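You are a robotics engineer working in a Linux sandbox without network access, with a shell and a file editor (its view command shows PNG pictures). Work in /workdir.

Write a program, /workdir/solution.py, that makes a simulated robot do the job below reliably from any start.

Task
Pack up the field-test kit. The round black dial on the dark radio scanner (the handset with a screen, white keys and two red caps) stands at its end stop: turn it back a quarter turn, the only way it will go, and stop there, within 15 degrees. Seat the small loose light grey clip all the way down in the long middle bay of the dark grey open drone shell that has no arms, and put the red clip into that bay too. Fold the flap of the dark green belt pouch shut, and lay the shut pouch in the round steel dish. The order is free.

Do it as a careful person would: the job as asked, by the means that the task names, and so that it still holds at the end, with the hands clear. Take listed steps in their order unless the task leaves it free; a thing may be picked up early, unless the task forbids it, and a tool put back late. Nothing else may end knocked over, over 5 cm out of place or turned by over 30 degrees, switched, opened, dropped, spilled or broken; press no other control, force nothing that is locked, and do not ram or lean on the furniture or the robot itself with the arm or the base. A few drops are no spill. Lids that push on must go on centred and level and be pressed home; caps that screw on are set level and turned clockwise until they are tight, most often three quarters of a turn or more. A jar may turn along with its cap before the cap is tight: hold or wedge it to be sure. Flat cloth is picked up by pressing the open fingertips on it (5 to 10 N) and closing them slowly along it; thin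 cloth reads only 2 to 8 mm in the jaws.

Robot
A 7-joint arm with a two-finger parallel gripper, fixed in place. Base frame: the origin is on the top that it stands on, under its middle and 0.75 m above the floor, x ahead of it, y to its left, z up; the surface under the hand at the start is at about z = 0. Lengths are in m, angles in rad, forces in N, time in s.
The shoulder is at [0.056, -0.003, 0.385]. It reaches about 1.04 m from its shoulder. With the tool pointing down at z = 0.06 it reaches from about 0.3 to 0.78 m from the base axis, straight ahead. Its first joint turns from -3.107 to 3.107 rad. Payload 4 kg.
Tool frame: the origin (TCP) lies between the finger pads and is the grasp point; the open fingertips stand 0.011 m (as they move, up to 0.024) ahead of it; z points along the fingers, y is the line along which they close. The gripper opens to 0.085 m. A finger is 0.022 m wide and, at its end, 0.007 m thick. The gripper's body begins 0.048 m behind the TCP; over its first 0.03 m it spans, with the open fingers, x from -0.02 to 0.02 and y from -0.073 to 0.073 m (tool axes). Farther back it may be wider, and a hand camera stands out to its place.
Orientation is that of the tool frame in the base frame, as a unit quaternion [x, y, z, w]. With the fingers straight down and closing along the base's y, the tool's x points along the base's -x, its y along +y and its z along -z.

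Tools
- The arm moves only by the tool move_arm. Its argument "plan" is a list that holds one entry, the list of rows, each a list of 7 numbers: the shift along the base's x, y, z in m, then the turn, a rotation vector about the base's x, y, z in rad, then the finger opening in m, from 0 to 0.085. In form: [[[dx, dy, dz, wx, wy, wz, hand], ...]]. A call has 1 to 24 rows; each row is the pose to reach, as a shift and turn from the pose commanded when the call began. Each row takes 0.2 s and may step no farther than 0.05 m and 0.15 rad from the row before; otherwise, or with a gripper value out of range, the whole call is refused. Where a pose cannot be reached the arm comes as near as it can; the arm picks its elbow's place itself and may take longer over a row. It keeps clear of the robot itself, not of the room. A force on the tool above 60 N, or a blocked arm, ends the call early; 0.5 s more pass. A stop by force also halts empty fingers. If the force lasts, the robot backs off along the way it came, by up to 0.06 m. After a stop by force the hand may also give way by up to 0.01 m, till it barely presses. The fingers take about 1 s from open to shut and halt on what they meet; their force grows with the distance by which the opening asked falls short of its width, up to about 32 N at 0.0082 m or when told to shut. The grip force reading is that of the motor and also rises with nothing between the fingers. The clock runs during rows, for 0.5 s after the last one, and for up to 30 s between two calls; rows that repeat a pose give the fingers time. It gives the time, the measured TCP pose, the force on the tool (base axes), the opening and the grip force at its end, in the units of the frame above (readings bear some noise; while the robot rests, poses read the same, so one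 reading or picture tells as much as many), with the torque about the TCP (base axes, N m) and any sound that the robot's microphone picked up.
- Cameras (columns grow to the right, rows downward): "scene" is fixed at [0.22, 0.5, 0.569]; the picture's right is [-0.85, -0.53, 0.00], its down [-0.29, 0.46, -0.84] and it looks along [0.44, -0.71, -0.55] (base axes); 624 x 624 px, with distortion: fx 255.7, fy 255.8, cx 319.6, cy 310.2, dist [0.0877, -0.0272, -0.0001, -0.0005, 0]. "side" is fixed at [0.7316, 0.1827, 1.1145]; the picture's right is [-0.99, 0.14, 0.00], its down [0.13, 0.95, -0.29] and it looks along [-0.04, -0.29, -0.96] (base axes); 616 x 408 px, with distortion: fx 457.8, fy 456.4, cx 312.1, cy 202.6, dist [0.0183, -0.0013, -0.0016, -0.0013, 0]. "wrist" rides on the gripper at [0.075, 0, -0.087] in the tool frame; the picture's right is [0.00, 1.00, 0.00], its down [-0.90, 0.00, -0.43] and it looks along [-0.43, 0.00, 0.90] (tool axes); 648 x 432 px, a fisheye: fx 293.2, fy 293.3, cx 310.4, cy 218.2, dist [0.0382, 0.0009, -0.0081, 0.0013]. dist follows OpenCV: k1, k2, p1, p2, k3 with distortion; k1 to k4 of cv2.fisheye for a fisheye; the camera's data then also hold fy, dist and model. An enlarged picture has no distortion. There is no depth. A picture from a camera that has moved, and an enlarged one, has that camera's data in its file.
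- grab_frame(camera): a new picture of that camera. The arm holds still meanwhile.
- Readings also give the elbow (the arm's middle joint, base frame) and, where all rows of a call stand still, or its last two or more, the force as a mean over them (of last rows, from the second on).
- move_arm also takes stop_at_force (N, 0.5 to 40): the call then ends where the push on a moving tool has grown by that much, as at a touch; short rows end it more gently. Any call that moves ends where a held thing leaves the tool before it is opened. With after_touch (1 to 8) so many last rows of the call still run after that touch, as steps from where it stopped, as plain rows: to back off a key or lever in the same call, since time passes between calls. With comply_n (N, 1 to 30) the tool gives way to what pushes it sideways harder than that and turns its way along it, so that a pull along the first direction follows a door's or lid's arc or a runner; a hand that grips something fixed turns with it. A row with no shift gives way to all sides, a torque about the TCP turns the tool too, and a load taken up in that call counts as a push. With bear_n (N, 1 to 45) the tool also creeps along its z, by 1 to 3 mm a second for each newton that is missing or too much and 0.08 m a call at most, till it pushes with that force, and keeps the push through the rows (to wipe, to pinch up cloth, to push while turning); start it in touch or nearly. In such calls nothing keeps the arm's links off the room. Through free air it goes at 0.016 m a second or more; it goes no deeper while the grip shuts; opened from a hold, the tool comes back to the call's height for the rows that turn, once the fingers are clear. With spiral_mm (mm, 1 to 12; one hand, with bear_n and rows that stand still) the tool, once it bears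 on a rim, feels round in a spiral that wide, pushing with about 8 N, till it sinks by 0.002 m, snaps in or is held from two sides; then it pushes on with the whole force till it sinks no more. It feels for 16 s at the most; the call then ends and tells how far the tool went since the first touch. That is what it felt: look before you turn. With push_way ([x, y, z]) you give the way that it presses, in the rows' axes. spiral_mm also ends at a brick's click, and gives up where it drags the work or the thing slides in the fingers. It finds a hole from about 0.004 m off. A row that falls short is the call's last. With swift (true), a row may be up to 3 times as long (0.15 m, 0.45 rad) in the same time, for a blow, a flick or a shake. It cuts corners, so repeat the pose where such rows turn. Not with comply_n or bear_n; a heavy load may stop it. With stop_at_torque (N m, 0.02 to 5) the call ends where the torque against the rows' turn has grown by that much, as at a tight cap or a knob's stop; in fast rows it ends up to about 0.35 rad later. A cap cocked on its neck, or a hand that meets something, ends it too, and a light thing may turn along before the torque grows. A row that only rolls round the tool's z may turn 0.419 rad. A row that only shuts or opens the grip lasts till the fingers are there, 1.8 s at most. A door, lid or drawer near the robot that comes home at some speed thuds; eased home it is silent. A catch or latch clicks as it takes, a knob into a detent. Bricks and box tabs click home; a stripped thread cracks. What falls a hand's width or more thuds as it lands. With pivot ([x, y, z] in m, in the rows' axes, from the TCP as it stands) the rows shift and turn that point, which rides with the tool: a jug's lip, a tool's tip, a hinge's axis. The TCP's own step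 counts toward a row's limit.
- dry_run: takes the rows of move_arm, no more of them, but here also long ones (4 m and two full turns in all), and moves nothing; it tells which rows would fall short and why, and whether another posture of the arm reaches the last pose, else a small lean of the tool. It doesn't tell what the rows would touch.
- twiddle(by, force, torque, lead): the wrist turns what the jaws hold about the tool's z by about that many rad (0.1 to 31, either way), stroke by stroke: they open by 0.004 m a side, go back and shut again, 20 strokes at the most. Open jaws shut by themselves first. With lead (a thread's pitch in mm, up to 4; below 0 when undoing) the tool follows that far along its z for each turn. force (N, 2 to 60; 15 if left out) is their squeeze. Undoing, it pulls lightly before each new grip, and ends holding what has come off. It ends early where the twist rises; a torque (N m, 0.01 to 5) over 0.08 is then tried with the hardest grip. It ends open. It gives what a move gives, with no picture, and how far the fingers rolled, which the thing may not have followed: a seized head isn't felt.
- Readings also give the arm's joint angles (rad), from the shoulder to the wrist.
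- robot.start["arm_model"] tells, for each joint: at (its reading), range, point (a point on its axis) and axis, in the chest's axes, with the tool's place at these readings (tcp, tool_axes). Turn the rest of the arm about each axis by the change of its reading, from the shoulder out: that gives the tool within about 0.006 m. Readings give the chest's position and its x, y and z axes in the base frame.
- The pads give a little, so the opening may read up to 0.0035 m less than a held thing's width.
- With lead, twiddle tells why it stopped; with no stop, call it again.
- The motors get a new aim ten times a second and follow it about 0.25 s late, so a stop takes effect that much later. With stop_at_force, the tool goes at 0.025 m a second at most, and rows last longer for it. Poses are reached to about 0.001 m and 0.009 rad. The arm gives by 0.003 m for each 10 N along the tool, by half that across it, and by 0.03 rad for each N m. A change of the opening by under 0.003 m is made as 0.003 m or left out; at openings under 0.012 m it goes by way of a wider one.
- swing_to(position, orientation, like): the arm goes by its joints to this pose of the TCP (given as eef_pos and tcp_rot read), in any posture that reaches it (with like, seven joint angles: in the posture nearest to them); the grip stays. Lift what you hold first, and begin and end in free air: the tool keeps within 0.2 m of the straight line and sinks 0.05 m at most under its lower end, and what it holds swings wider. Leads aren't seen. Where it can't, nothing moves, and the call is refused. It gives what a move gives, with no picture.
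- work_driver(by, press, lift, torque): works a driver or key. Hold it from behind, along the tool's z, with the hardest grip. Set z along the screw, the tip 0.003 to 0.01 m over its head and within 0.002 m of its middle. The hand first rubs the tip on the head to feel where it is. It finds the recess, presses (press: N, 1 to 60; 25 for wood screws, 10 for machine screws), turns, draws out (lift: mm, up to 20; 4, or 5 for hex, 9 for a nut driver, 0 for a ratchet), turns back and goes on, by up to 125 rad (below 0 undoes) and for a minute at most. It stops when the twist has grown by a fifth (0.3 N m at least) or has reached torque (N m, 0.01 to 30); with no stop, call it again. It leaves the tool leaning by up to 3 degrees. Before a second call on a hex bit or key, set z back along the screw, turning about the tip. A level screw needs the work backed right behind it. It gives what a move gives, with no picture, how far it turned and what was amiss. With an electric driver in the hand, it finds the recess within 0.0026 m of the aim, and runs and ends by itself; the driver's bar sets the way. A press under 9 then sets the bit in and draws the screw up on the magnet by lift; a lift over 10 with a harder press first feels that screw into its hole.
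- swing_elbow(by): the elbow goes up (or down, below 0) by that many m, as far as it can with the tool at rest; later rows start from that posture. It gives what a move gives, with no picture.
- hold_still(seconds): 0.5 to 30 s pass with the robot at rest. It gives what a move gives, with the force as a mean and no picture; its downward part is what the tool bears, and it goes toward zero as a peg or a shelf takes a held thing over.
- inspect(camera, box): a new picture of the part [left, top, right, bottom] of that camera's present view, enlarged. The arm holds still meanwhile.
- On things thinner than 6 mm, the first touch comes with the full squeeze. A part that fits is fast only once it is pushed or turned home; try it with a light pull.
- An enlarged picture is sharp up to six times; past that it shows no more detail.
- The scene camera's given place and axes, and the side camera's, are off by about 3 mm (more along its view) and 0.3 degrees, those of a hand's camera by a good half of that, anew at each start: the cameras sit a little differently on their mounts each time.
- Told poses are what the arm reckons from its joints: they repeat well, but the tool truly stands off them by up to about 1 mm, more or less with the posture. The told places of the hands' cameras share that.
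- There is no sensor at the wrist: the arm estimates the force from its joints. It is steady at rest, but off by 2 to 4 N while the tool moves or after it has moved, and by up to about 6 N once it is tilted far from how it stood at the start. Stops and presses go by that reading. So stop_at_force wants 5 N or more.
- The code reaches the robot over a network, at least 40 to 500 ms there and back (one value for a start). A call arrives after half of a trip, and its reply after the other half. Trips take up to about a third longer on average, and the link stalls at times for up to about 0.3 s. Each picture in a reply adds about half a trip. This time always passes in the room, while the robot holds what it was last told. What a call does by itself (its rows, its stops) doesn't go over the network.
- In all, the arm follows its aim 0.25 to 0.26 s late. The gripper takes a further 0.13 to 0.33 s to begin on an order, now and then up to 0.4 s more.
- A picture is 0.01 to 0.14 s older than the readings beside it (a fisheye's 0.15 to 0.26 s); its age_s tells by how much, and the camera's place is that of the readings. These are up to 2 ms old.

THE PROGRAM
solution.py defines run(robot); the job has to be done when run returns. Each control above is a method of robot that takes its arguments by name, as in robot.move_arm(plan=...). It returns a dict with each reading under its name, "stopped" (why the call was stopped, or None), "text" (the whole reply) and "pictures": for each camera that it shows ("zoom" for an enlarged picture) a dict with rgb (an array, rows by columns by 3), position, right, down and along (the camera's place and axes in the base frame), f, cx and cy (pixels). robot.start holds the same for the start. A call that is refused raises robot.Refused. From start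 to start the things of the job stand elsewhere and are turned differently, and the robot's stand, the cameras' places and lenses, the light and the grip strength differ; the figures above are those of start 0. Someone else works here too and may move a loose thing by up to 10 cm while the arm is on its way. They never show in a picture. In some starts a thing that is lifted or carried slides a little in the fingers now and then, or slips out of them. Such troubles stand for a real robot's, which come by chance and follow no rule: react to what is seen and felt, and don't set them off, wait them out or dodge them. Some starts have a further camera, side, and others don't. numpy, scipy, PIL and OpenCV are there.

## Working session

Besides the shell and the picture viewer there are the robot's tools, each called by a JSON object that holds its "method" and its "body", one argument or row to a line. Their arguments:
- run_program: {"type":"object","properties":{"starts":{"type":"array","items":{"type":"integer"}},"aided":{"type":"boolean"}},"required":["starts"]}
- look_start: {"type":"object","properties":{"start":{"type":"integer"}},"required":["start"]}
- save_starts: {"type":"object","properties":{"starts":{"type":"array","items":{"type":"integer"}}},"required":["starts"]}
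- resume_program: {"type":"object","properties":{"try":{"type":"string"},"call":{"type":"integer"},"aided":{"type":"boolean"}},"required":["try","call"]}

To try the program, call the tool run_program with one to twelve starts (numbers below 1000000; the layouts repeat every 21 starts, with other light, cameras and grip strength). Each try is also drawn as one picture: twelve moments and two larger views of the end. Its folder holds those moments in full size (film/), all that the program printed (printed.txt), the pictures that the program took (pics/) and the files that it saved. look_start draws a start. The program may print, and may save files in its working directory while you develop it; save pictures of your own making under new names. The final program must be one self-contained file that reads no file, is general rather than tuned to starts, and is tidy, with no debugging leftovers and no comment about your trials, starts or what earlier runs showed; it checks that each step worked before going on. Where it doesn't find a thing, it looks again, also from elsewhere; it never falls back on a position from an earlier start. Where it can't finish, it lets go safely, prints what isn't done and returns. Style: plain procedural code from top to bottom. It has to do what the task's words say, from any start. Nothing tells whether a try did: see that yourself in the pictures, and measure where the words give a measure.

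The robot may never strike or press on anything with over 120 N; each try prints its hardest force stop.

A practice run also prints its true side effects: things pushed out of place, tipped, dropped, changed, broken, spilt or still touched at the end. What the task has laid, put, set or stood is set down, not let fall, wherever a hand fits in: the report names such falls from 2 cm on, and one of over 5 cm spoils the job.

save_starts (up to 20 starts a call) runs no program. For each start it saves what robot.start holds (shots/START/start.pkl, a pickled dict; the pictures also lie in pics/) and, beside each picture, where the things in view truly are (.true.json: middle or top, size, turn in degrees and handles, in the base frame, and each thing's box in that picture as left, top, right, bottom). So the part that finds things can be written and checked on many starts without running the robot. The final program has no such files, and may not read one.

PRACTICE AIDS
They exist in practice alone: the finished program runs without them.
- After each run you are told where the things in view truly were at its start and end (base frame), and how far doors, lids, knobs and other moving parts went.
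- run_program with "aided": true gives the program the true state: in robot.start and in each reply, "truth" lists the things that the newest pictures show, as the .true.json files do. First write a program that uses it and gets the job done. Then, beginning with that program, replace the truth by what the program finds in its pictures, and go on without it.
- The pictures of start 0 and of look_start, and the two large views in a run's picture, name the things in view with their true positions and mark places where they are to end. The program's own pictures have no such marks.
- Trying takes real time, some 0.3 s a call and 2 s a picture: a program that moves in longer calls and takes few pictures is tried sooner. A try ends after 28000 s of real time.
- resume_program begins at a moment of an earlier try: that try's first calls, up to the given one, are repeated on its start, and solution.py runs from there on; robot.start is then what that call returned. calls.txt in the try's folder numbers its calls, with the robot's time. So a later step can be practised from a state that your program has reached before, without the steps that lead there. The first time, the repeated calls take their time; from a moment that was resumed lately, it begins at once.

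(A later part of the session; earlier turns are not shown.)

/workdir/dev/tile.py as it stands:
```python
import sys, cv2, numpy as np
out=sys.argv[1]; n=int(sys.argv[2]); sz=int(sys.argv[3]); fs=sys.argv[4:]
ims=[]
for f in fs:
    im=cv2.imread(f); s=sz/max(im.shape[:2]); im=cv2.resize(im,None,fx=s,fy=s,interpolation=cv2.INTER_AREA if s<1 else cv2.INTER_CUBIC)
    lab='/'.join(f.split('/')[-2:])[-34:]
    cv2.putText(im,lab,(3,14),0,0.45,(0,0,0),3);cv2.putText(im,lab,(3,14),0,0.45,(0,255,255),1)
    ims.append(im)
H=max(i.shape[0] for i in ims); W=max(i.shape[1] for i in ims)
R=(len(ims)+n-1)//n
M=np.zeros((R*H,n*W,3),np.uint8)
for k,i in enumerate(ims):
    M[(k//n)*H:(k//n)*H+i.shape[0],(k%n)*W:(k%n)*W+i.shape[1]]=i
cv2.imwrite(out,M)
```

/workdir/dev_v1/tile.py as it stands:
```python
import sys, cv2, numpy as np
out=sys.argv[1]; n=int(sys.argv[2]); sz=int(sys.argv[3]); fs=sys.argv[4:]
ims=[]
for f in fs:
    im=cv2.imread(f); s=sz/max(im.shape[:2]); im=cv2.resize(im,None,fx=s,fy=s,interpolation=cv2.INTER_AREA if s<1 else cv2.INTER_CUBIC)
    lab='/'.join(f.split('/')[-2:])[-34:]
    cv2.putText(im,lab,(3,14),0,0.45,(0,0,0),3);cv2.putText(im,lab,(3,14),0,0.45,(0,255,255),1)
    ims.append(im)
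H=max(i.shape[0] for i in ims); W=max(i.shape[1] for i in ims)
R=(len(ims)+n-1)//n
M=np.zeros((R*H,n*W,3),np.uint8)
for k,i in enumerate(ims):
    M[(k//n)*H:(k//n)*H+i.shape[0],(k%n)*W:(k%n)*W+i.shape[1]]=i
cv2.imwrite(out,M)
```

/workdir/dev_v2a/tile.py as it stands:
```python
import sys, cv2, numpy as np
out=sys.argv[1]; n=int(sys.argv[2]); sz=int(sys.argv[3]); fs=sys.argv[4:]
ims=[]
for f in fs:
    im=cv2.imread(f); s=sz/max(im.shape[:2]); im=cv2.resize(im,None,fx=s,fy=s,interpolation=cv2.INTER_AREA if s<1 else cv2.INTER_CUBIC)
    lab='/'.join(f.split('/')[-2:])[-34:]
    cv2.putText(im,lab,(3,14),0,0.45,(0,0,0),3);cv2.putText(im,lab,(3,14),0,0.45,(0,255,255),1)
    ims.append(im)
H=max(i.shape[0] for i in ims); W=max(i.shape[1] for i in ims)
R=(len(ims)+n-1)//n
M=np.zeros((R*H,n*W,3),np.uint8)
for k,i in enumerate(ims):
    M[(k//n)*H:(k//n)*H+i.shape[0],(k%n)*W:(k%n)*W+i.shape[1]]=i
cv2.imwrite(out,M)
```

```bash
cd /workdir && head -5 runs/028_start1004/calls.txt | cut -c1-300; cat build.sh; cat dev/pc.py; cat dev/sm.sh
```

```text
1 7.8 s swing_to
2 7.9 s inspect
3 8.1 s inspect
4 8.2 s inspect
5 8.3 s inspect
#!/bin/sh
# ./build.sh [d|x]   d: with debug log; x: dev/exp.py replaces run()
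cd /workdir/dev
cat head.py motion.py shapes.py match.py task.py > ../solution.py
[ "$1" = x ] && cat exp.py >> ../solution.py
[ -n "$1" ] && cat debug.py >> ../solution.py
[ "$1" = f ] && cat faults.py >> ../solution.py
python3 -c "compile(open('../solution.py').read(),'s','exec')"
# usage: pc.py run ncols size callno... -> /tmp/a.png with the zoom picture taken in these calls (n-th zoom mapping through calls.txt)
import sys,glob,subprocess,re
run,n,sz=sys.argv[1:4]
calls=[l for l in open(f'/workdir/runs/{run}/calls.txt') if re.match(r'\s*\d+',l)]
ins=[int(re.match(r'\s*(\d+)',l).group(1)) for l in calls if 'inspect' in l]
fs=sorted(glob.glob(f'/workdir/runs/{run}/pics/*_zoom.png'))
m=dict(zip(ins,fs))
subprocess.run(['python3','/workdir/dev/tile.py','/tmp/a.png',n,sz]+[m[int(c)] for c in sys.argv[4:]])
#!/bin/sh
# key lines of run logs
for r in "$@"; do echo "== $r"; grep -h "slide\|in_bay.*True\|in_dish True\|\] no \|TOUCH\|left the\|REFUSED\|pick.*False\| mv 0\|FAULT\|thud\| t[1-9][0-9]* T" /workdir/runs/$r/log.txt | grep -v "w0.0 e.*TOUCH" | sed 's/ nominal.*//; s/ J\[[^]]*\]//' | cut -c1-130; done
```

```bash
cd /workdir && for s in 1002 1004 1006 1011; do echo "== $s"; awk '{printf "%s%s ", ($1%10==1? $1":":""), substr($4,1,1)}' runs/028_start$s/calls.txt; echo; done; ls runs/028_start1004/film; ls runs/028_start1004/pics | head -8
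```

```text
== 1002
1:s i i i i i i h i h 11:i h i h i h i h i s 21:h i s h i s h i s h 31:i s h i s h i s m h 41:i m m m m m m m m s 51:h i s h i s h i s m 61:h i m m m m m m m h 71:i h i m m m m m m s 81:h i s h i s h i s h 91:i s h i s h i s m h 101:i m m m m m m h i h 111:i m m m m m m s h i 121:s h i s h i s h i s 131:h i s h i s m h i m 141:m m m m m h i h i m 151:m m m m m s h i s h 161:i s h i s h i h i s 171:m h i m m m m m m m 181:m m s h i h i s m h 191:i m m m m m m m m m 201:s h i h i s h i s h 211:i s h i s h i s h i 221:s h i s h i s h i s 231:h i s h i h i m 
== 1004
1:s i i i i i i h i h 11:i h i h i h i h i s 21:h i s h i s h i s h 31:i s h i s h i s m h 41:i m m m m m m m m s 51:h i s h i s h i s m 61:h i m m m m m m m m 71:m m s h i s h i s h 81:i s h i s h i s h i 91:s m h i m m m m m m 101:h i h i m m m m m m 111:m m m m s h i s h i 121:s h i s m h i m m m 131:m m m m h i h i m m 141:m m m m s h i s h i 151:s h i s h i s h i s 161:h i s m h i m m m m 171:m m h i h i m m m m 181:m m s h i s h i s h 191:i s h i s h i s h i 201:s m h i m m m m m m 211:h i h i m m m m m m 221:s h i s h i s h i s 231:h i h i s m h i m m 241:m m m m m m m s h i 251:h i s m h i m m m m 261:m m m m m s h i h i 271:s h i s h i s h i s 281:h i s h i s h i s h 291:i s h i s h i s h i 301:h i m 
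== 1006
1:s i i i i i i h i h 11:i h i h i h i h i s 21:h i s h i s h i s h 31:i s h i s h i s m h 41:i m m m m m m m m s 51:h i s h i s h i s m 61:h i m m m m m m m h 71:i h i m m m m m m s 81:h i s h i s h i s h 91:i s h i s h i s m h 101:i m m m m m m m h i 111:h i m m m m m m m m 121:m m s h i s h i s h 131:i s m h i m m m m m 141:m m h i h i m m m m 151:m m s h i s h i s h 161:i s h i s h i s h i 171:s m h i m m m m m m 181:h i h i m m m m m m 191:s h i s h i s h i s 201:h i h i s m h i m m 211:m m m m m m m s h i 221:h i s m h i m m m m 231:m m m m m s h i h i 241:s h i s h i s h i s 251:h i s h i s h i s h 261:i s h i s h i s h i 271:h i m 
== 1011
1:s i i i i i i h i h 11:i h i h i h i h i s 21:h i s h i s h i s h 31:i s h i s h i s m h 41:i m m m m m m m m s 51:h i s h i s h i s m 61:h i m m m m m m m m 71:m s h i s h i s h i 81:s m h i m m m m m m 91:m h i h i m m m m m 101:m s h i s h i s h i 111:s h i s h i s h i s 121:m h i m m m m m m m 131:h i h i m m m m m m 141:s h i s h i s h i s 151:h i s h i s h i s m 161:h i m m m m m m h i 171:h i m m m m m m s h 181:i s h i s h i s h i 191:h i s m h i m m m m 201:m m m m m s h i h i 211:s m h i m m m m m m 221:m m m s h i h i s h 231:i s h i s h i s h i 241:s h i s h i s h i s 251:h i s h i s h i h i 261:m 
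00_0s.png
01_30s.png
02_54s.png
03_86s.png
04_112s.png
05_137s.png
06_177s.png
07_214s.png
08_265s.png
09_329s.png
10_386s.png
11_472s.png
000_scene.json
000_scene.png
000_side.json
000_side.png
000_wrist.json
000_wrist.png
003_zoom.json
003_zoom.png
```

View /workdir/runs/028_start1004/film.png

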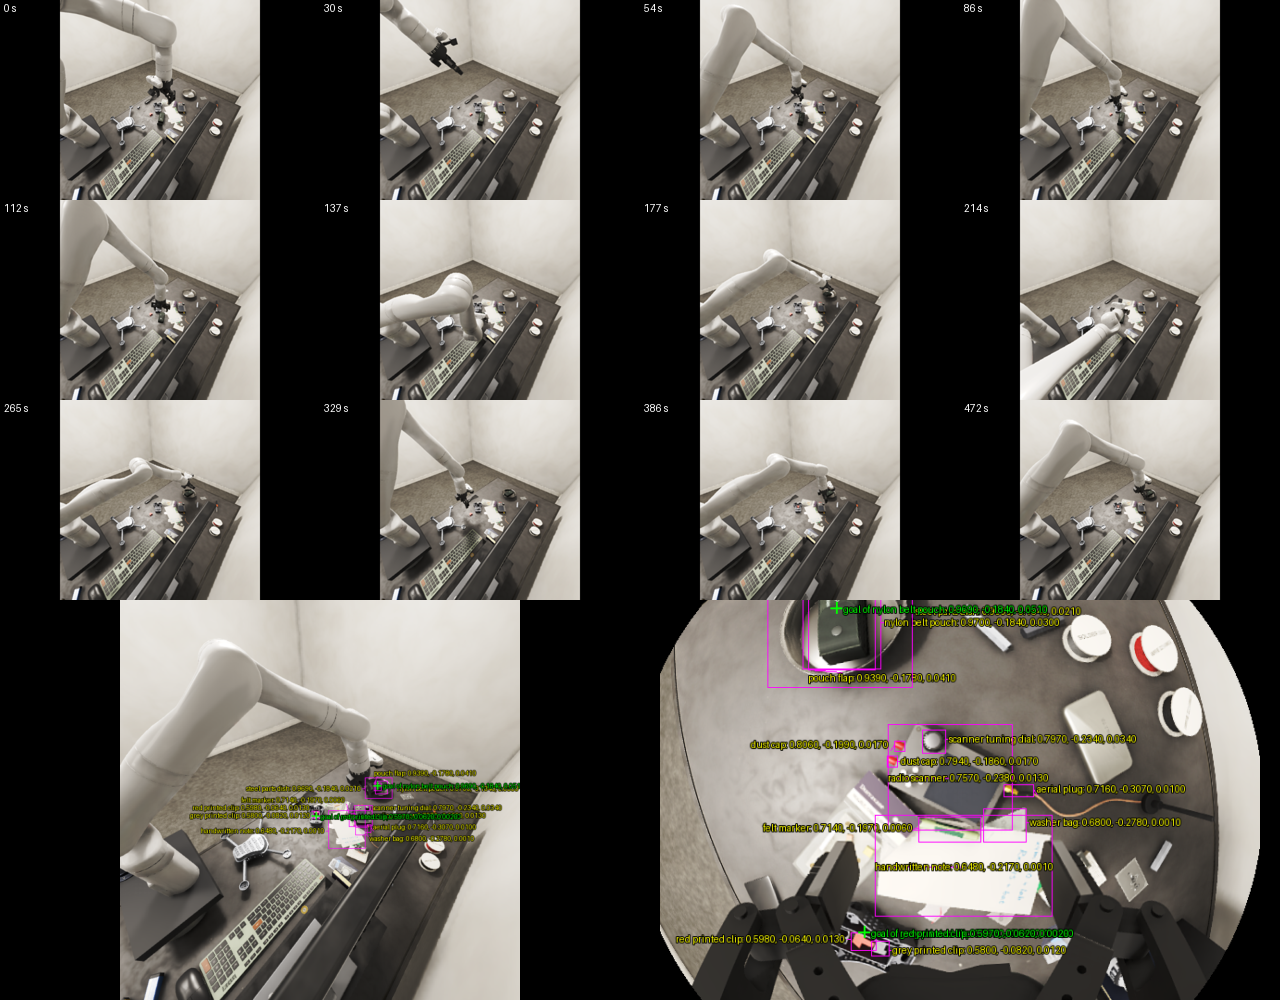

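```bash
cd /workdir && sed -n '60,135p' runs/028_start1004/calls.txt | awk '{printf "%s:%s%s ", $1,$2,substr($4,1,1)}'; echo; python3 dev/pc.py 028_start1004 4 320 58 62 78 81 90 94 102 104 120 123 135 137 && cp /tmp/a.png /tmp/r1004.png; python3 dev/pc.py 028_start1011 4 320 58 62 77 80 && cp /tmp/a.png /tmp/r1011.png; python3 dev/pc.py 028_start1006 4 320 101 110 112 128 131 135 144 146 && cp /tmp/a.png /tmp/r1006.png
```

```text
60:130.9m 61:132.0h 62:132.1i 63:133.8m 64:134.8m 65:136.8m 66:138.7m 67:140.7m 68:146.1m 69:147.7m 70:149.5m 71:151.1m 72:153.1m 73:156.8s 74:157.9h 75:158.0i 76:159.3s 77:160.3h 78:160.4i 79:161.9s 80:163.1h 81:163.1i 82:165.8s 83:166.8h 84:166.9i 85:169.6s 86:170.6h 87:170.7i 88:172.2s 89:173.3h 90:173.4i 91:176.8s 92:177.8m 93:178.9h 94:179.0i 95:180.5m 96:181.5m 97:183.5m 98:185.4m 99:187.4m 100:188.8m 101:189.9h 102:190.0i 103:191.2h 104:191.3i 105:192.3m 106:195.5m 107:196.8m 108:202.2m 109:203.8m 110:208.1m 111:209.3m 112:211.3m 113:212.5m 114:213.9m 115:218.3s 116:219.4h 117:219.5i 118:222.6s 119:223.7h 120:223.8i 121:225.2s 122:226.3h 123:226.4i 124:232.4s 125:233.6m 126:234.7h 127:234.8i 128:236.3m 129:237.3m 130:239.3m 131:241.2m 132:243.8m 133:249.3m 134:251.1m 135:252.2h Traceback (most recent call last):
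  File "/workdir/dev/pc.py", line 8, in <module>
    subprocess.run(['python3','/workdir/dev/tile.py','/tmp/a.png',n,sz]+[m[int(c)] for c in sys.argv[4:]])
                                                                         ~^^^^^^^^
KeyError: 135
```

```bash
cd /workdir && python3 dev/pc.py 028_start1004 4 320 58 62 78 81 90 94 102 104 120 123 136 138 && cp /tmp/a.png /tmp/r1004.png; sed -n '60,85p' runs/028_start1011/calls.txt | awk '{printf "%s:%s%s ", $1,$2,substr($4,1,1)}'; echo;  sed -n '98,150p' runs/028_start1006/calls.txt | awk '{printf "%s:%s%s ", $1,$2,substr($4,1,1)}'; ls /tmp/r10*.png
```

```text
60:134.7m 61:135.8h 62:135.9i 63:137.4m 64:138.4m 65:140.4m 66:142.3m 67:144.3m 68:145.4m 69:147.4m 70:148.2m 71:150.2m 72:156.8s 73:157.9h 74:158.0i 75:160.8s 76:161.9h 77:161.9i 78:163.2s 79:164.3h 80:164.4i 81:173.3s 82:174.5m 83:175.6h 84:175.7i 85:177.2m 
98:186.6s 99:187.7m 100:188.8h 101:188.8i 102:190.5m 103:191.5m 104:193.7m 105:195.1m 106:196.6m 107:202.0m 108:202.8m 109:203.8h 110:203.9i 111:205.2h 112:205.3i 113:206.2m 114:208.5m 115:209.5m 116:214.9m 117:215.6m 118:219.4m 119:220.6m 120:222.4m 121:223.8m 122:225.5m 123:232.8s 124:233.9h 125:233.9i 126:236.6s 127:237.7h 128:237.7i 129:239.1s 130:240.2h 131:240.2i 132:247.6s 133:248.7m 134:249.8h 135:249.9i 136:251.8m 137:252.7m 138:254.9m 139:256.1m 140:257.6m 141:263.0m 142:263.9m 143:265.0h 144:265.1i 145:266.3h 146:266.4i 147:267.3m 148:271.2m 149:272.6m 150:274.4m /tmp/r1004.png
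/tmp/r1006.png
/tmp/r1011.png
```

View /tmp/r1004.png

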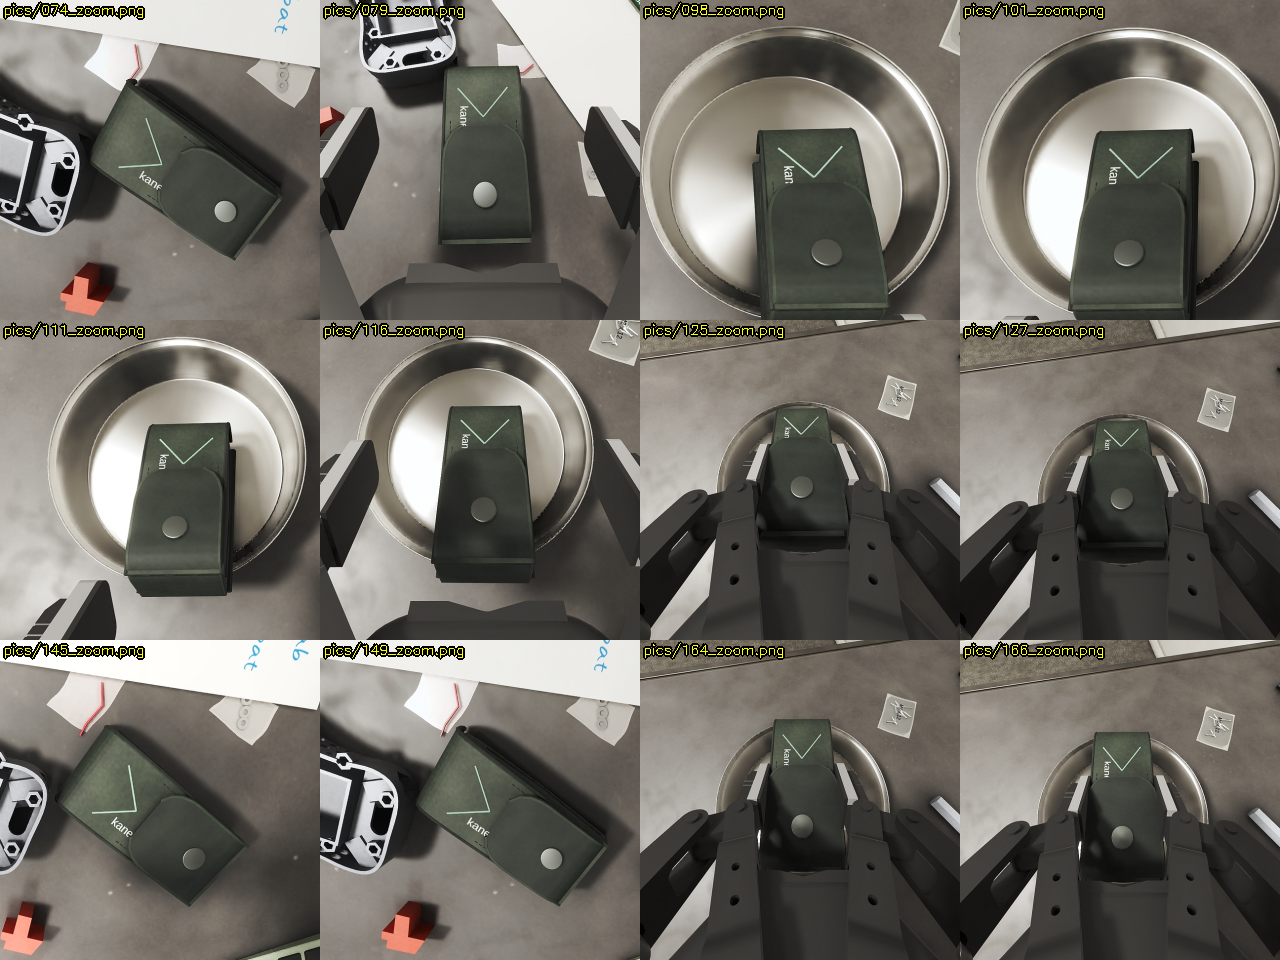

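View /tmp/r1006.png

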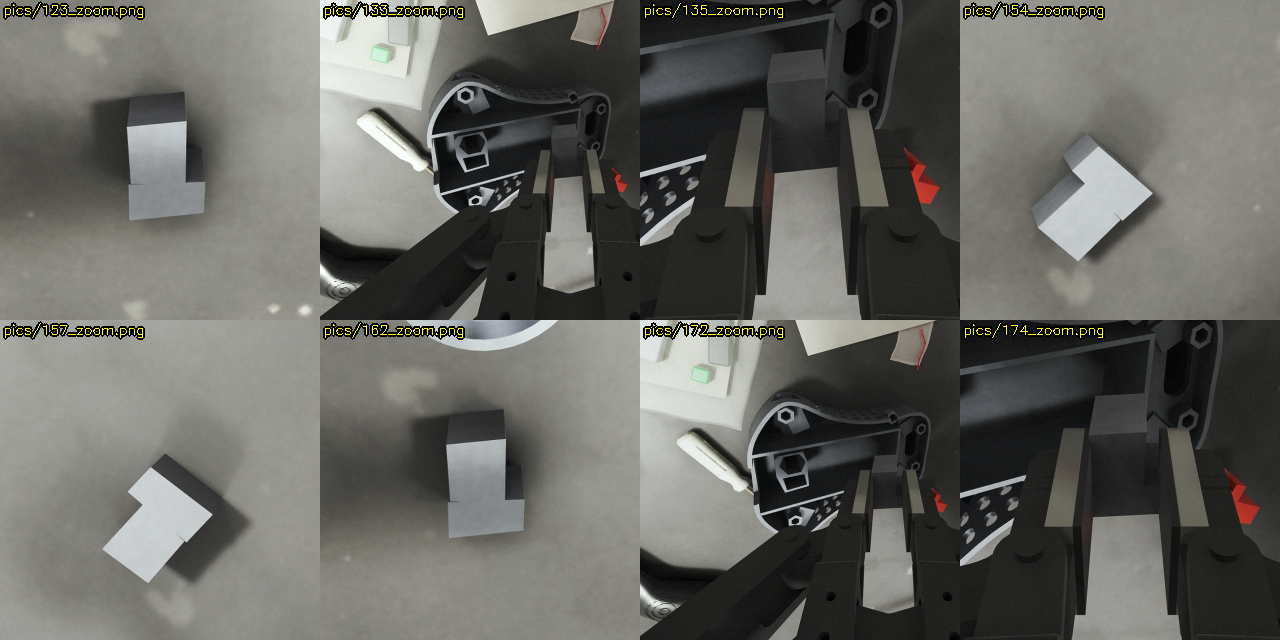

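View /tmp/r1011.png

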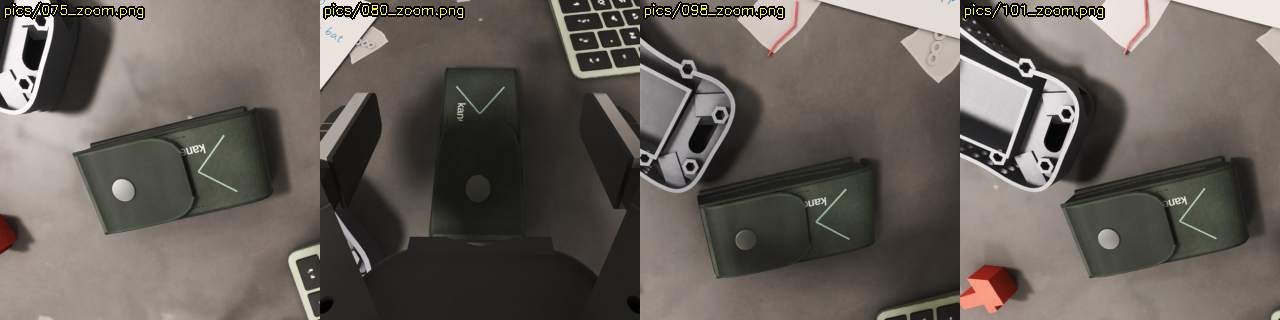

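{"method": "run_program", "body": {
  "starts": [1012,1013,1014,1015,1016,1017,1018,1019,1020,1021,1022,1023]
}}

```text
start 1012: the program ran to its end; ended at 370 s after 238 calls; force stops 0; side effects: none; picture: runs/029_start1012/film.png
truly, at the start (base frame, m): scanner tuning dial middle [0.847, -0.235, 0.034], turned to 180.0 degrees (shut 0.0, open 180.0); grey printed clip middle [0.542, 0.113, 0.01], turned -110.0 degrees; spare shell bay top [0.647, -0.063, 0.002], turned -131.0 degrees; red printed clip middle [0.53, -0.022, 0.011], turned 96.0 degrees; pouch flap middle [0.522, -0.218, 0.019], turned to -0.0 degrees (shut 93.0, open 0.0); nylon belt pouch middle [0.585, -0.176, 0.016], turned -146.0 degrees; steel parts dish middle [0.994, -0.161, 0.021], turned -129.0 degrees; vented cover middle [0.321, -0.019, 0.046], turned 180.0 degrees; drone frame middle [0.337, -0.015, 0.03], turned 180.0 degrees; plastic spatula middle [0.672, 0.072, 0.011], turned 1.0 degrees; printed socket block middle [0.665, -0.048, 0.017], turned 180.0 degrees; spare drone shell middle [0.64, -0.072, 0.016], turned 180.0 degrees; small screwdriver middle [0.676, -0.016, 0.005], turned 167.0 degrees
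truly, at the end (base frame, m): scanner tuning dial middle [0.847, -0.234, 0.034], turned to 91.6 degrees (shut 0.0, open 180.0); grey printed clip middle [0.626, -0.084, 0.012], turned 5.0 degrees; spare shell bay top [0.647, -0.063, 0.002], turned -131.0 degrees; red printed clip middle [0.644, -0.066, 0.013], turned -161.0 degrees; pouch flap middle [0.962, -0.155, 0.041], turned to 93.0 degrees (shut 93.0, open 0.0); nylon belt pouch middle [0.994, -0.161, 0.03], turned 170.0 degrees; steel parts dish middle [0.994, -0.161, 0.021], turned -129.0 degrees; scanner sweep button middle [0.825, -0.208, 0.029], slid to -0.0 (shut 0.0, open 0.001); radio scanner middle [0.807, -0.238, 0.013], turned -135.0 degrees; felt marker middle [0.763, -0.197, 0.006], turned -31.0 degrees; dust cap middle [0.842, -0.186, 0.017], turned -135.0 degrees; dust cap middle [0.855, -0.198, 0.017], turned -135.0 degrees; aerial plug middle [0.768, -0.308, 0.01], turned -135.0 degrees; washer bag middle [0.73, -0.279, 0.001], turned 180.0 degrees; handwritten note middle [0.698, -0.217, 0.001], its own corners [[0.794, -0.155, 0.001], [0.697, -0.103, 0.0], [0.603, -0.28, 0.002], [0.7, -0.331, 0.001]], 100% lying open; printer spares bag middle [0.769, -0.101, 0.012], turned -64.0 degrees
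truly, parts that move: scanner tuning dial turns from 0 (shut) to 180 (open) degrees: 180 at the start, 91.5 to 180 on the way, 91.6 at the end; pouch flap turns from 93 (shut) to 0 (open) degrees: -0 at the start, -0 to 93 on the way, 93 at the end; left control key slides from 0 (shut) to 1 (open) mm: -0 at the start, -0 to -0 on the way, -0 at the end; left shift key slides from 0 (shut) to 1 (open) mm: -0 at the start, -0 to -0 on the way, -0 at the end; caps lock key slides from 0 (shut) to 1 (open) mm: -0 at the start, -0 to -0 on the way, -0 at the end; tab key slides from 0 (shut) to 1 (open) mm: -0 at the start, -0 to -0 on the way, -0 at the end; backtick key slides from 0 (shut) to 1 (open) mm: -0 at the start, -0 to -0 on the way, -0 at the end; pipe key slides from 0 (shut) to 1 (open) mm: -0 at the start, -0 to -0 on the way, -0 at the end
All done.

start 1013: the program ran to its end; ended at 340 s after 238 calls; force stops 0; side effects: none; picture: runs/029_start1013/film.png
truly, at the start (base frame, m): scanner tuning dial middle [0.847, -0.235, 0.034], turned to 180.0 degrees (shut 0.0, open 180.0); grey printed clip middle [0.501, 0.025, 0.01], turned 38.0 degrees; spare shell bay top [0.647, -0.063, 0.002], turned -131.0 degrees; red printed clip middle [0.525, -0.09, 0.011], turned 116.0 degrees; pouch flap middle [0.522, -0.218, 0.019], turned to -0.0 degrees (shut 93.0, open 0.0); nylon belt pouch middle [0.585, -0.176, 0.016], turned -146.0 degrees; steel parts dish middle [0.993, -0.038, 0.021], turned 21.0 degrees; printed socket block middle [0.665, -0.048, 0.017], turned 180.0 degrees; spare drone shell middle [0.64, -0.072, 0.016], turned 180.0 degrees; plastic spatula middle [0.672, 0.072, 0.011], turned 1.0 degrees; small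 screwdriver middle [0.676, -0.016, 0.005], turned 167.0 degrees; vented cover middle [0.321, -0.019, 0.046], turned 180.0 degrees; drone frame middle [0.337, -0.015, 0.03], turned 180.0 degrees; jumper wire bag middle [0.653, -0.167, 0.001], turned 180.0 degrees; printer spares bag middle [0.769, -0.101, 0.012], turned -64.0 degrees; left control key middle [0.437, -0.21, 0.005], slid to -0.0 (shut 0.0, open 0.001)
truly, at the end (base frame, m): scanner tuning dial middle [0.847, -0.234, 0.034], turned to 91.7 degrees (shut 0.0, open 180.0); grey printed clip middle [0.626, -0.085, 0.012], turned 5.0 degrees; spare shell bay top [0.646, -0.062, 0.002], turned -131.0 degrees; red printed clip middle [0.642, -0.069, 0.013], turned -161.0 degrees; pouch flap middle [0.962, -0.037, 0.041], turned to 93.0 degrees (shut 93.0, open 0.0); nylon belt pouch middle [0.994, -0.038, 0.03], turned 178.0 degrees; steel parts dish middle [0.993, -0.038, 0.021], turned 21.0 degrees; scanner sweep button middle [0.825, -0.208, 0.029], slid to -0.0 (shut 0.0, open 0.001); radio scanner middle [0.807, -0.238, 0.013], turned -135.0 degrees; felt marker middle [0.763, -0.197, 0.006], turned -27.0 degrees; dust cap middle [0.843, -0.186, 0.017], turned -135.0 degrees; dust cap middle [0.855, -0.199, 0.017], turned -135.0 degrees; aerial plug middle [0.767, -0.308, 0.01], turned -135.0 degrees; washer bag middle [0.73, -0.279, 0.001], turned 180.0 degrees; handwritten note middle [0.698, -0.217, 0.001], its own corners [[0.794, -0.155, 0.001], [0.697, -0.103, 0.0], [0.603, -0.28, 0.002], [0.7, -0.331, 0.001]], 100% lying open; printer spares bag middle [0.769, -0.101, 0.012], turned -64.0 degrees
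truly, parts that move: scanner tuning dial turns from 0 (shut) to 180 (open) degrees: 180 at the start, 91.7 to 180 on the way, 91.7 at the end; pouch flap turns from 93 (shut) to 0 (open) degrees: -0 at the start, -0 to 93 on the way, 93 at the end; left control key slides from 0 (shut) to 1 (open) mm: -0 at the start, -0 to -0 on the way, -0 at the end; left shift key slides from 0 (shut) to 1 (open) mm: -0 at the start, -0 to -0 on the way, -0 at the end; caps lock key slides from 0 (shut) to 1 (open) mm: -0 at the start, -0 to -0 on the way, -0 at the end; tab key slides from 0 (shut) to 1 (open) mm: -0 at the start, -0 to -0 on the way, -0 at the end; backtick key slides from 0 (shut) to 1 (open) mm: -0 at the start, -0 to -0 on the way, -0 at the end; pipe key slides from 0 (shut) to 1 (open) mm: -0 at the start, -0 to -0 on the way, -0 at the end
All done.

start 1014: the program ran to its end; ended at 359 s after 238 calls; force stops 0; side effects: none; picture: runs/029_start1014/film.png
truly, at the start (base frame, m): scanner tuning dial middle [0.897, -0.235, 0.034], turned to 180.0 degrees (shut 0.0, open 180.0); grey printed clip middle [0.562, 0.104, 0.01], turned 148.0 degrees; spare shell bay top [0.697, -0.063, 0.002], turned -131.0 degrees; red printed clip middle [0.573, -0.026, 0.011], turned 78.0 degrees; pouch flap middle [0.572, -0.218, 0.019], turned to -0.0 degrees (shut 93.0, open 0.0); nylon belt pouch middle [0.635, -0.176, 0.016], turned -146.0 degrees; steel parts dish middle [1.005, -0.009, 0.021], turned 101.0 degrees; computer power button middle [0.221, -0.435, 0.147], slid to -0.0 (shut 0.0, open 0.002); desktop computer middle [0.287, -0.473, 0.341], turned -178.0 degrees; earbud case lid middle [0.26, -0.405, 0.066], turned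 to -0.0 degrees (shut 0.0, open 110.0); earbud case middle [0.238, -0.406, 0.066], turned -178.0 degrees; monitor riser middle [0.287, -0.453, 0.069], turned -178.0 degrees; gift card middle [0.148, -0.419, 0.072], turned -85.0 degrees; flight controller box middle [0.159, -0.438, 0.064], turned -178.0 degrees; rainbow paint tube middle [0.133, -0.379, 0.063], turned 170.0 degrees; f ten key middle [0.283, -0.311, 0.01], slid to -0.0 (shut 0.0, open 0.001)
truly, at the end (base frame, m): scanner tuning dial middle [0.897, -0.235, 0.034], turned to 92.3 degrees (shut 0.0, open 180.0); grey printed clip middle [0.675, -0.088, 0.012], turned 4.0 degrees; spare shell bay top [0.697, -0.063, 0.002], turned -131.0 degrees; red printed clip middle [0.693, -0.07, 0.013], turned -167.0 degrees; pouch flap middle [0.975, -0.01, 0.041], turned to 93.0 degrees (shut 93.0, open 0.0); nylon belt pouch middle [1.007, -0.01, 0.03], turned 179.0 degrees; steel parts dish middle [1.005, -0.009, 0.021], turned 101.0 degrees; scanner sweep button middle [0.876, -0.208, 0.029], slid to -0.0 (shut 0.0, open 0.001); scanner level up button middle [0.877, -0.196, 0.029], slid to -0.0 (shut 0.0, open 0.001); radio scanner middle [0.857, -0.238, 0.013], turned -136.0 degrees; felt marker middle [0.813, -0.197, 0.006], turned -32.0 degrees; dust cap middle [0.894, -0.186, 0.017], turned -136.0 degrees; dust cap middle [0.906, -0.199, 0.017], turned -136.0 degrees; aerial plug middle [0.816, -0.307, 0.01], turned -136.0 degrees; washer bag middle [0.78, -0.279, 0.001], turned 180.0 degrees; handwritten note middle [0.748, -0.217, 0.001], its own corners [[0.844, -0.155, 0.001], [0.747, -0.103, 0.0], [0.653, -0.28, 0.002], [0.75, -0.331, 0.001]], 100% lying open
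truly, parts that move: scanner tuning dial turns from 0 (shut) to 180 (open) degrees: 180 at the start, 92.1 to 180 on the way, 92.3 at the end; pouch flap turns from 93 (shut) to 0 (open) degrees: -0 at the start, -0 to 93 on the way, 93 at the end; computer power button slides from 0 (shut) to 2 (open) mm: -0 at the start, -0 to -0 on the way, -0 at the end; earbud case lid turns from 0 (shut) to 110 (open) degrees: -0 at the start, -0 to -0 on the way, -0 at the end; f ten key slides from 0 (shut) to 1 (open) mm: -0 at the start, -0 to -0 on the way, -0 at the end; left control key slides from 0 (shut) to 1 (open) mm: -0 at the start, -0 to -0 on the way, -0 at the end; left shift key slides from 0 (shut) to 1 (open) mm: -0 at the start, -0 to -0 on the way, -0 at the end; caps lock key slides from 0 (shut) to 1 (open) mm: -0 at the start, -0 to -0 on the way, -0 at the end
All done.

start 1015: the program ran to its end; ended at 386 s after 238 calls; force stops 0; side effects: none; picture: runs/029_start1015/film.png
truly, at the start (base frame, m): scanner tuning dial middle [0.797, -0.235, 0.034], turned to 180.0 degrees (shut 0.0, open 180.0); grey printed clip middle [0.504, -0.056, 0.01], turned -101.0 degrees; spare shell bay top [0.597, -0.063, 0.002], turned -131.0 degrees; red printed clip middle [0.46, 0.118, 0.011], turned 29.0 degrees; pouch flap middle [0.482, -0.087, 0.019], turned to -0.0 degrees (shut 93.0, open 0.0); nylon belt pouch middle [0.474, -0.163, 0.016], turned 84.0 degrees; steel parts dish middle [0.96, -0.099, 0.021], turned -142.0 degrees; plastic spatula middle [0.622, 0.072, 0.011], turned 1.0 degrees; vented cover middle [0.271, -0.019, 0.046], turned 180.0 degrees
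truly, at the end (base frame, m): scanner tuning dial middle [0.797, -0.234, 0.034], turned to 90.0 degrees (shut 0.0, open 180.0); grey printed clip middle [0.576, -0.088, 0.012], turned 7.0 degrees; spare shell bay top [0.597, -0.063, 0.002], turned -131.0 degrees; red printed clip middle [0.593, -0.068, 0.013], turned -178.0 degrees; pouch flap middle [0.929, -0.096, 0.041], turned to 93.0 degrees (shut 93.0, open 0.0); nylon belt pouch middle [0.961, -0.1, 0.03], turned 174.0 degrees; steel parts dish middle [0.96, -0.099, 0.021], turned -142.0 degrees; scanner sweep button middle [0.776, -0.208, 0.029], slid to -0.0 (shut 0.0, open 0.001); scanner level up button middle [0.777, -0.195, 0.029], slid to -0.0 (shut 0.0, open 0.001); radio scanner middle [0.757, -0.238, 0.013], turned -136.0 degrees; felt marker middle [0.713, -0.197, 0.006], turned -33.0 degrees; dust cap middle [0.793, -0.186, 0.017], turned -136.0 degrees; dust cap middle [0.806, -0.199, 0.017], turned -136.0 degrees; aerial plug middle [0.716, -0.307, 0.01], turned -136.0 degrees; washer bag middle [0.68, -0.279, 0.001], turned 180.0 degrees; handwritten note middle [0.648, -0.217, 0.001], its own corners [[0.744, -0.155, 0.001], [0.647, -0.103, 0.0], [0.553, -0.28, 0.002], [0.65, -0.331, 0.001]], 100% lying open
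truly, parts that move: scanner tuning dial turns from 0 (shut) to 180 (open) degrees: 180 at the start, 90 to 180 on the way, 90 at the end; pouch flap turns from 93 (shut) to 0 (open) degrees: -0 at the start, -0 to 93 on the way, 93 at the end; left control key slides from 0 (shut) to 1 (open) mm: -0 at the start, -0 to -0 on the way, -0 at the end; left shift key slides from 0 (shut) to 1 (open) mm: -0 at the start, -0 to -0 on the way, -0 at the end; function key slides from 0 (shut) to 1 (open) mm: -0 at the start, -0 to -0 on the way, -0 at the end; pipe key slides from 0 (shut) to 1 (open) mm: -0 at the start, -0 to -0 on the way, -0 at the end; caps lock key slides from 0 (shut) to 1 (open) mm: -0 at the start, -0 to -0 on the way, -0 at the end; left alt key slides from 0 (shut) to 1 (open) mm: -0 at the start, -0 to -0 on the way, -0 at the end
All done.

start 1016: the program ran to its end; ended at 394 s after 238 calls; force stops 0; side effects: none; picture: runs/029_start1016/film.png
truly, at the start (base frame, m): scanner tuning dial middle [0.847, -0.234, 0.034], turned to 180.0 degrees (shut 0.0, open 180.0); grey printed clip middle [0.51, 0.039, 0.01], turned -125.0 degrees; spare shell bay top [0.647, -0.063, 0.002], turned -131.0 degrees; red printed clip middle [0.5, -0.012, 0.011], turned -18.0 degrees; pouch flap middle [0.504, -0.278, 0.019], turned to -0.0 degrees (shut 93.0, open 0.0); nylon belt pouch middle [0.52, -0.203, 0.016], turned -102.0 degrees; steel parts dish middle [1.03, 0.083, 0.021], turned -4.0 degrees; plastic spatula middle [0.672, 0.072, 0.011], turned 1.0 degrees; vented cover middle [0.321, -0.019, 0.046], turned 180.0 degrees
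truly, at the end (base frame, m): scanner tuning dial middle [0.849, -0.232, 0.034], turned to 91.8 degrees (shut 0.0, open 180.0); grey printed clip middle [0.624, -0.086, 0.012], turned 4.0 degrees; spare shell bay top [0.647, -0.063, 0.002], turned -131.0 degrees; red printed clip middle [0.645, -0.069, 0.013], turned -176.0 degrees; pouch flap middle [1.065, 0.087, 0.041], turned to 93.0 degrees (shut 93.0, open 0.0); nylon belt pouch middle [1.033, 0.084, 0.03], turned 5.0 degrees; steel parts dish middle [1.03, 0.083, 0.021], turned -4.0 degrees; scanner sweep button middle [0.826, -0.207, 0.029], slid to -0.0 (shut 0.0, open 0.001); scanner level up button middle [0.827, -0.194, 0.029], slid to -0.0 (shut 0.0, open 0.001); radio scanner middle [0.809, -0.237, 0.013], turned -133.0 degrees; felt marker middle [0.763, -0.197, 0.006], turned -24.0 degrees; dust cap middle [0.843, -0.184, 0.017], turned -133.0 degrees; dust cap middle [0.856, -0.196, 0.017], turned -133.0 degrees; aerial plug middle [0.771, -0.308, 0.01], turned -133.0 degrees; washer bag middle [0.73, -0.278, 0.001], turned 180.0 degrees; handwritten note middle [0.698, -0.217, 0.001], its own corners [[0.794, -0.155, 0.001], [0.697, -0.103, 0.0], [0.603, -0.28, 0.002], [0.7, -0.331, 0.001]], 100% lying open
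truly, parts that move: scanner tuning dial turns from 0 (shut) to 180 (open) degrees: 180 at the start, 91.7 to 180 on the way, 91.8 at the end; pouch flap turns from 93 (shut) to 0 (open) degrees: -0 at the start, -0 to 93 on the way, 93 at the end; left control key slides from 0 (shut) to 1 (open) mm: -0 at the start, -0 to -0 on the way, -0 at the end; left shift key slides from 0 (shut) to 1 (open) mm: -0 at the start, -0 to -0 on the way, -0 at the end; function key slides from 0 (shut) to 1 (open) mm: -0 at the start, -0 to -0 on the way, -0 at the end; caps lock key slides from 0 (shut) to 1 (open) mm: -0 at the start, -0 to -0 on the way, -0 at the end; pipe key slides from 0 (shut) to 1 (open) mm: -0 at the start, -0 to -0 on the way, -0 at the end; tab key slides from 0 (shut) to 1 (open) mm: -0 at the start, -0 to -0 on the way, -0 at the end
All done.

start 1017: the program ran to its end; ended at 435 s after 238 calls; force stops 0; side effects: none; picture: runs/029_start1017/film.png
truly, at the start (base frame, m): scanner tuning dial middle [0.847, -0.235, 0.034], turned to 180.0 degrees (shut 0.0, open 180.0); grey printed clip middle [0.542, -0.111, 0.01], turned 135.0 degrees; spare shell bay top [0.647, -0.063, 0.002], turned -131.0 degrees; red printed clip middle [0.497, 0.007, 0.011], turned 22.0 degrees; pouch flap middle [0.527, -0.282, 0.019], turned to -0.0 degrees (shut 93.0, open 0.0); nylon belt pouch middle [0.529, -0.205, 0.016], turned -91.0 degrees; steel parts dish middle [0.974, 0.039, 0.021], turned -154.0 degrees; lid middle [0.493, -0.379, 0.099], turned 155.0 degrees; left control key middle [0.437, -0.21, 0.005], slid to -0.0 (shut 0.0, open 0.001); left shift key middle [0.44, -0.228, 0.006], slid to -0.0 (shut 0.0,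 open 0.001); caps lock key middle [0.436, -0.246, 0.007], slid to -0.0 (shut 0.0, open 0.001); pipe key middle [0.419, -0.229, 0.006], slid to -0.0 (shut 0.0, open 0.001); function key middle [0.412, -0.211, 0.005], slid to -0.0 (shut 0.0, open 0.001); tab key middle [0.439, -0.264, 0.008], slid to -0.0 (shut 0.0, open 0.001); backtick key middle [0.445, -0.282, 0.009], slid to -0.0 (shut 0.0, open 0.001); pocket notebook middle [0.459, -0.399, 0.072], turned -178.0 degrees
truly, at the end (base frame, m): scanner tuning dial middle [0.846, -0.235, 0.034], turned to 91.3 degrees (shut 0.0, open 180.0); grey printed clip middle [0.626, -0.087, 0.012], turned 4.0 degrees; spare shell bay top [0.647, -0.063, 0.002], turned -131.0 degrees; red printed clip middle [0.641, -0.07, 0.013], turned -159.0 degrees; pouch flap middle [1.007, 0.038, 0.041], turned to 93.0 degrees (shut 93.0, open 0.0); nylon belt pouch middle [0.975, 0.037, 0.03], turned 3.0 degrees; steel parts dish middle [0.974, 0.039, 0.021], turned -154.0 degrees; scanner sweep button middle [0.825, -0.209, 0.029], slid to -0.0 (shut 0.0, open 0.001); radio scanner middle [0.807, -0.239, 0.013], turned -135.0 degrees; felt marker middle [0.763, -0.197, 0.006], turned -32.0 degrees; dust cap middle [0.842, -0.187, 0.017], turned -135.0 degrees; dust cap middle [0.855, -0.2, 0.017], turned -135.0 degrees; aerial plug middle [0.767, -0.309, 0.01], turned -135.0 degrees; washer bag middle [0.73, -0.279, 0.001], turned 180.0 degrees; handwritten note middle [0.698, -0.217, 0.001], its own corners [[0.794, -0.155, 0.001], [0.697, -0.103, 0.0], [0.603, -0.28, 0.002], [0.7, -0.331, 0.001]], 100% lying open; printer spares bag middle [0.769, -0.101, 0.012], turned -64.0 degrees
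truly, parts that move: scanner tuning dial turns from 0 (shut) to 180 (open) degrees: 180 at the start, 91.3 to 180 on the way, 91.3 at the end; pouch flap turns from 93 (shut) to 0 (open) degrees: -0 at the start, -0 to 93 on the way, 93 at the end; left control key slides from 0 (shut) to 1 (open) mm: -0 at the start, -0 to -0 on the way, -0 at the end; left shift key slides from 0 (shut) to 1 (open) mm: -0 at the start, -0 to -0 on the way, -0 at the end; caps lock key slides from 0 (shut) to 1 (open) mm: -0 at the start, -0 to -0 on the way, -0 at the end; pipe key slides from 0 (shut) to 1 (open) mm: -0 at the start, -0 to -0 on the way, -0 at the end; function key slides from 0 (shut) to 1 (open) mm: -0 at the start, -0 to -0 on the way, -0 at the end; tab key slides from 0 (shut) to 1 (open) mm: -0 at the start, -0 to -0 on the way, -0 at the end
All done.

start 1018: the program ran to its end; ended at 432 s after 238 calls; force stops 0; side effects: none; picture: runs/029_start1018/film.png
truly, at the start (base frame, m): scanner tuning dial middle [0.847, -0.235, 0.034], turned to 180.0 degrees (shut 0.0, open 180.0); grey printed clip middle [0.505, -0.118, 0.01], turned 103.0 degrees; spare shell bay top [0.647, -0.063, 0.002], turned -131.0 degrees; red printed clip middle [0.521, -0.023, 0.011], turned -40.0 degrees; pouch flap middle [0.625, -0.191, 0.019], turned to -0.0 degrees (shut 93.0, open 0.0); nylon belt pouch middle [0.548, -0.192, 0.016], turned 1.0 degrees; steel parts dish middle [0.973, -0.028, 0.021], turned -91.0 degrees; desktop computer middle [0.237, -0.473, 0.341], turned -178.0 degrees; lid middle [0.493, -0.379, 0.099], turned 155.0 degrees; pocket notebook middle [0.459, -0.399, 0.072], turned -178.0 degrees; computer power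 button middle [0.171, -0.435, 0.147], slid to -0.0 (shut 0.0, open 0.002); monitor riser middle [0.237, -0.453, 0.069], turned -178.0 degrees; earbud case lid middle [0.21, -0.405, 0.066], turned to -0.0 degrees (shut 0.0, open 110.0); flux bottle middle [0.493, -0.379, 0.052], turned 155.0 degrees; earbud case middle [0.188, -0.406, 0.066], turned -178.0 degrees; f four key middle [0.359, -0.306, 0.01], slid to -0.0 (shut 0.0, open 0.001)
truly, at the end (base frame, m): scanner tuning dial middle [0.848, -0.232, 0.034], turned to 92.1 degrees (shut 0.0, open 180.0); grey printed clip middle [0.628, -0.082, 0.012], turned 9.0 degrees; spare shell bay top [0.647, -0.063, 0.002], turned -131.0 degrees; red printed clip middle [0.644, -0.065, 0.013], turned -162.0 degrees; pouch flap middle [1.006, -0.029, 0.041], turned to 93.0 degrees (shut 93.0, open 0.0); nylon belt pouch middle [0.974, -0.028, 0.03], turned -1.0 degrees; steel parts dish middle [0.973, -0.028, 0.021], turned -91.0 degrees; scanner sweep button middle [0.826, -0.207, 0.029], slid to -0.0 (shut 0.0, open 0.001); radio scanner middle [0.809, -0.238, 0.013], turned -133.0 degrees; felt marker middle [0.763, -0.197, 0.006], turned -29.0 degrees; dust cap middle [0.843, -0.184, 0.017], turned -133.0 degrees; dust cap middle [0.856, -0.197, 0.017], turned -133.0 degrees; aerial plug middle [0.771, -0.308, 0.01], turned -133.0 degrees; washer bag middle [0.73, -0.279, 0.001], turned 180.0 degrees; handwritten note middle [0.698, -0.217, 0.001], its own corners [[0.794, -0.155, 0.001], [0.697, -0.103, 0.0], [0.603, -0.28, 0.002], [0.7, -0.331, 0.001]], 100% lying open; printer spares bag middle [0.769, -0.101, 0.012], turned -64.0 degrees
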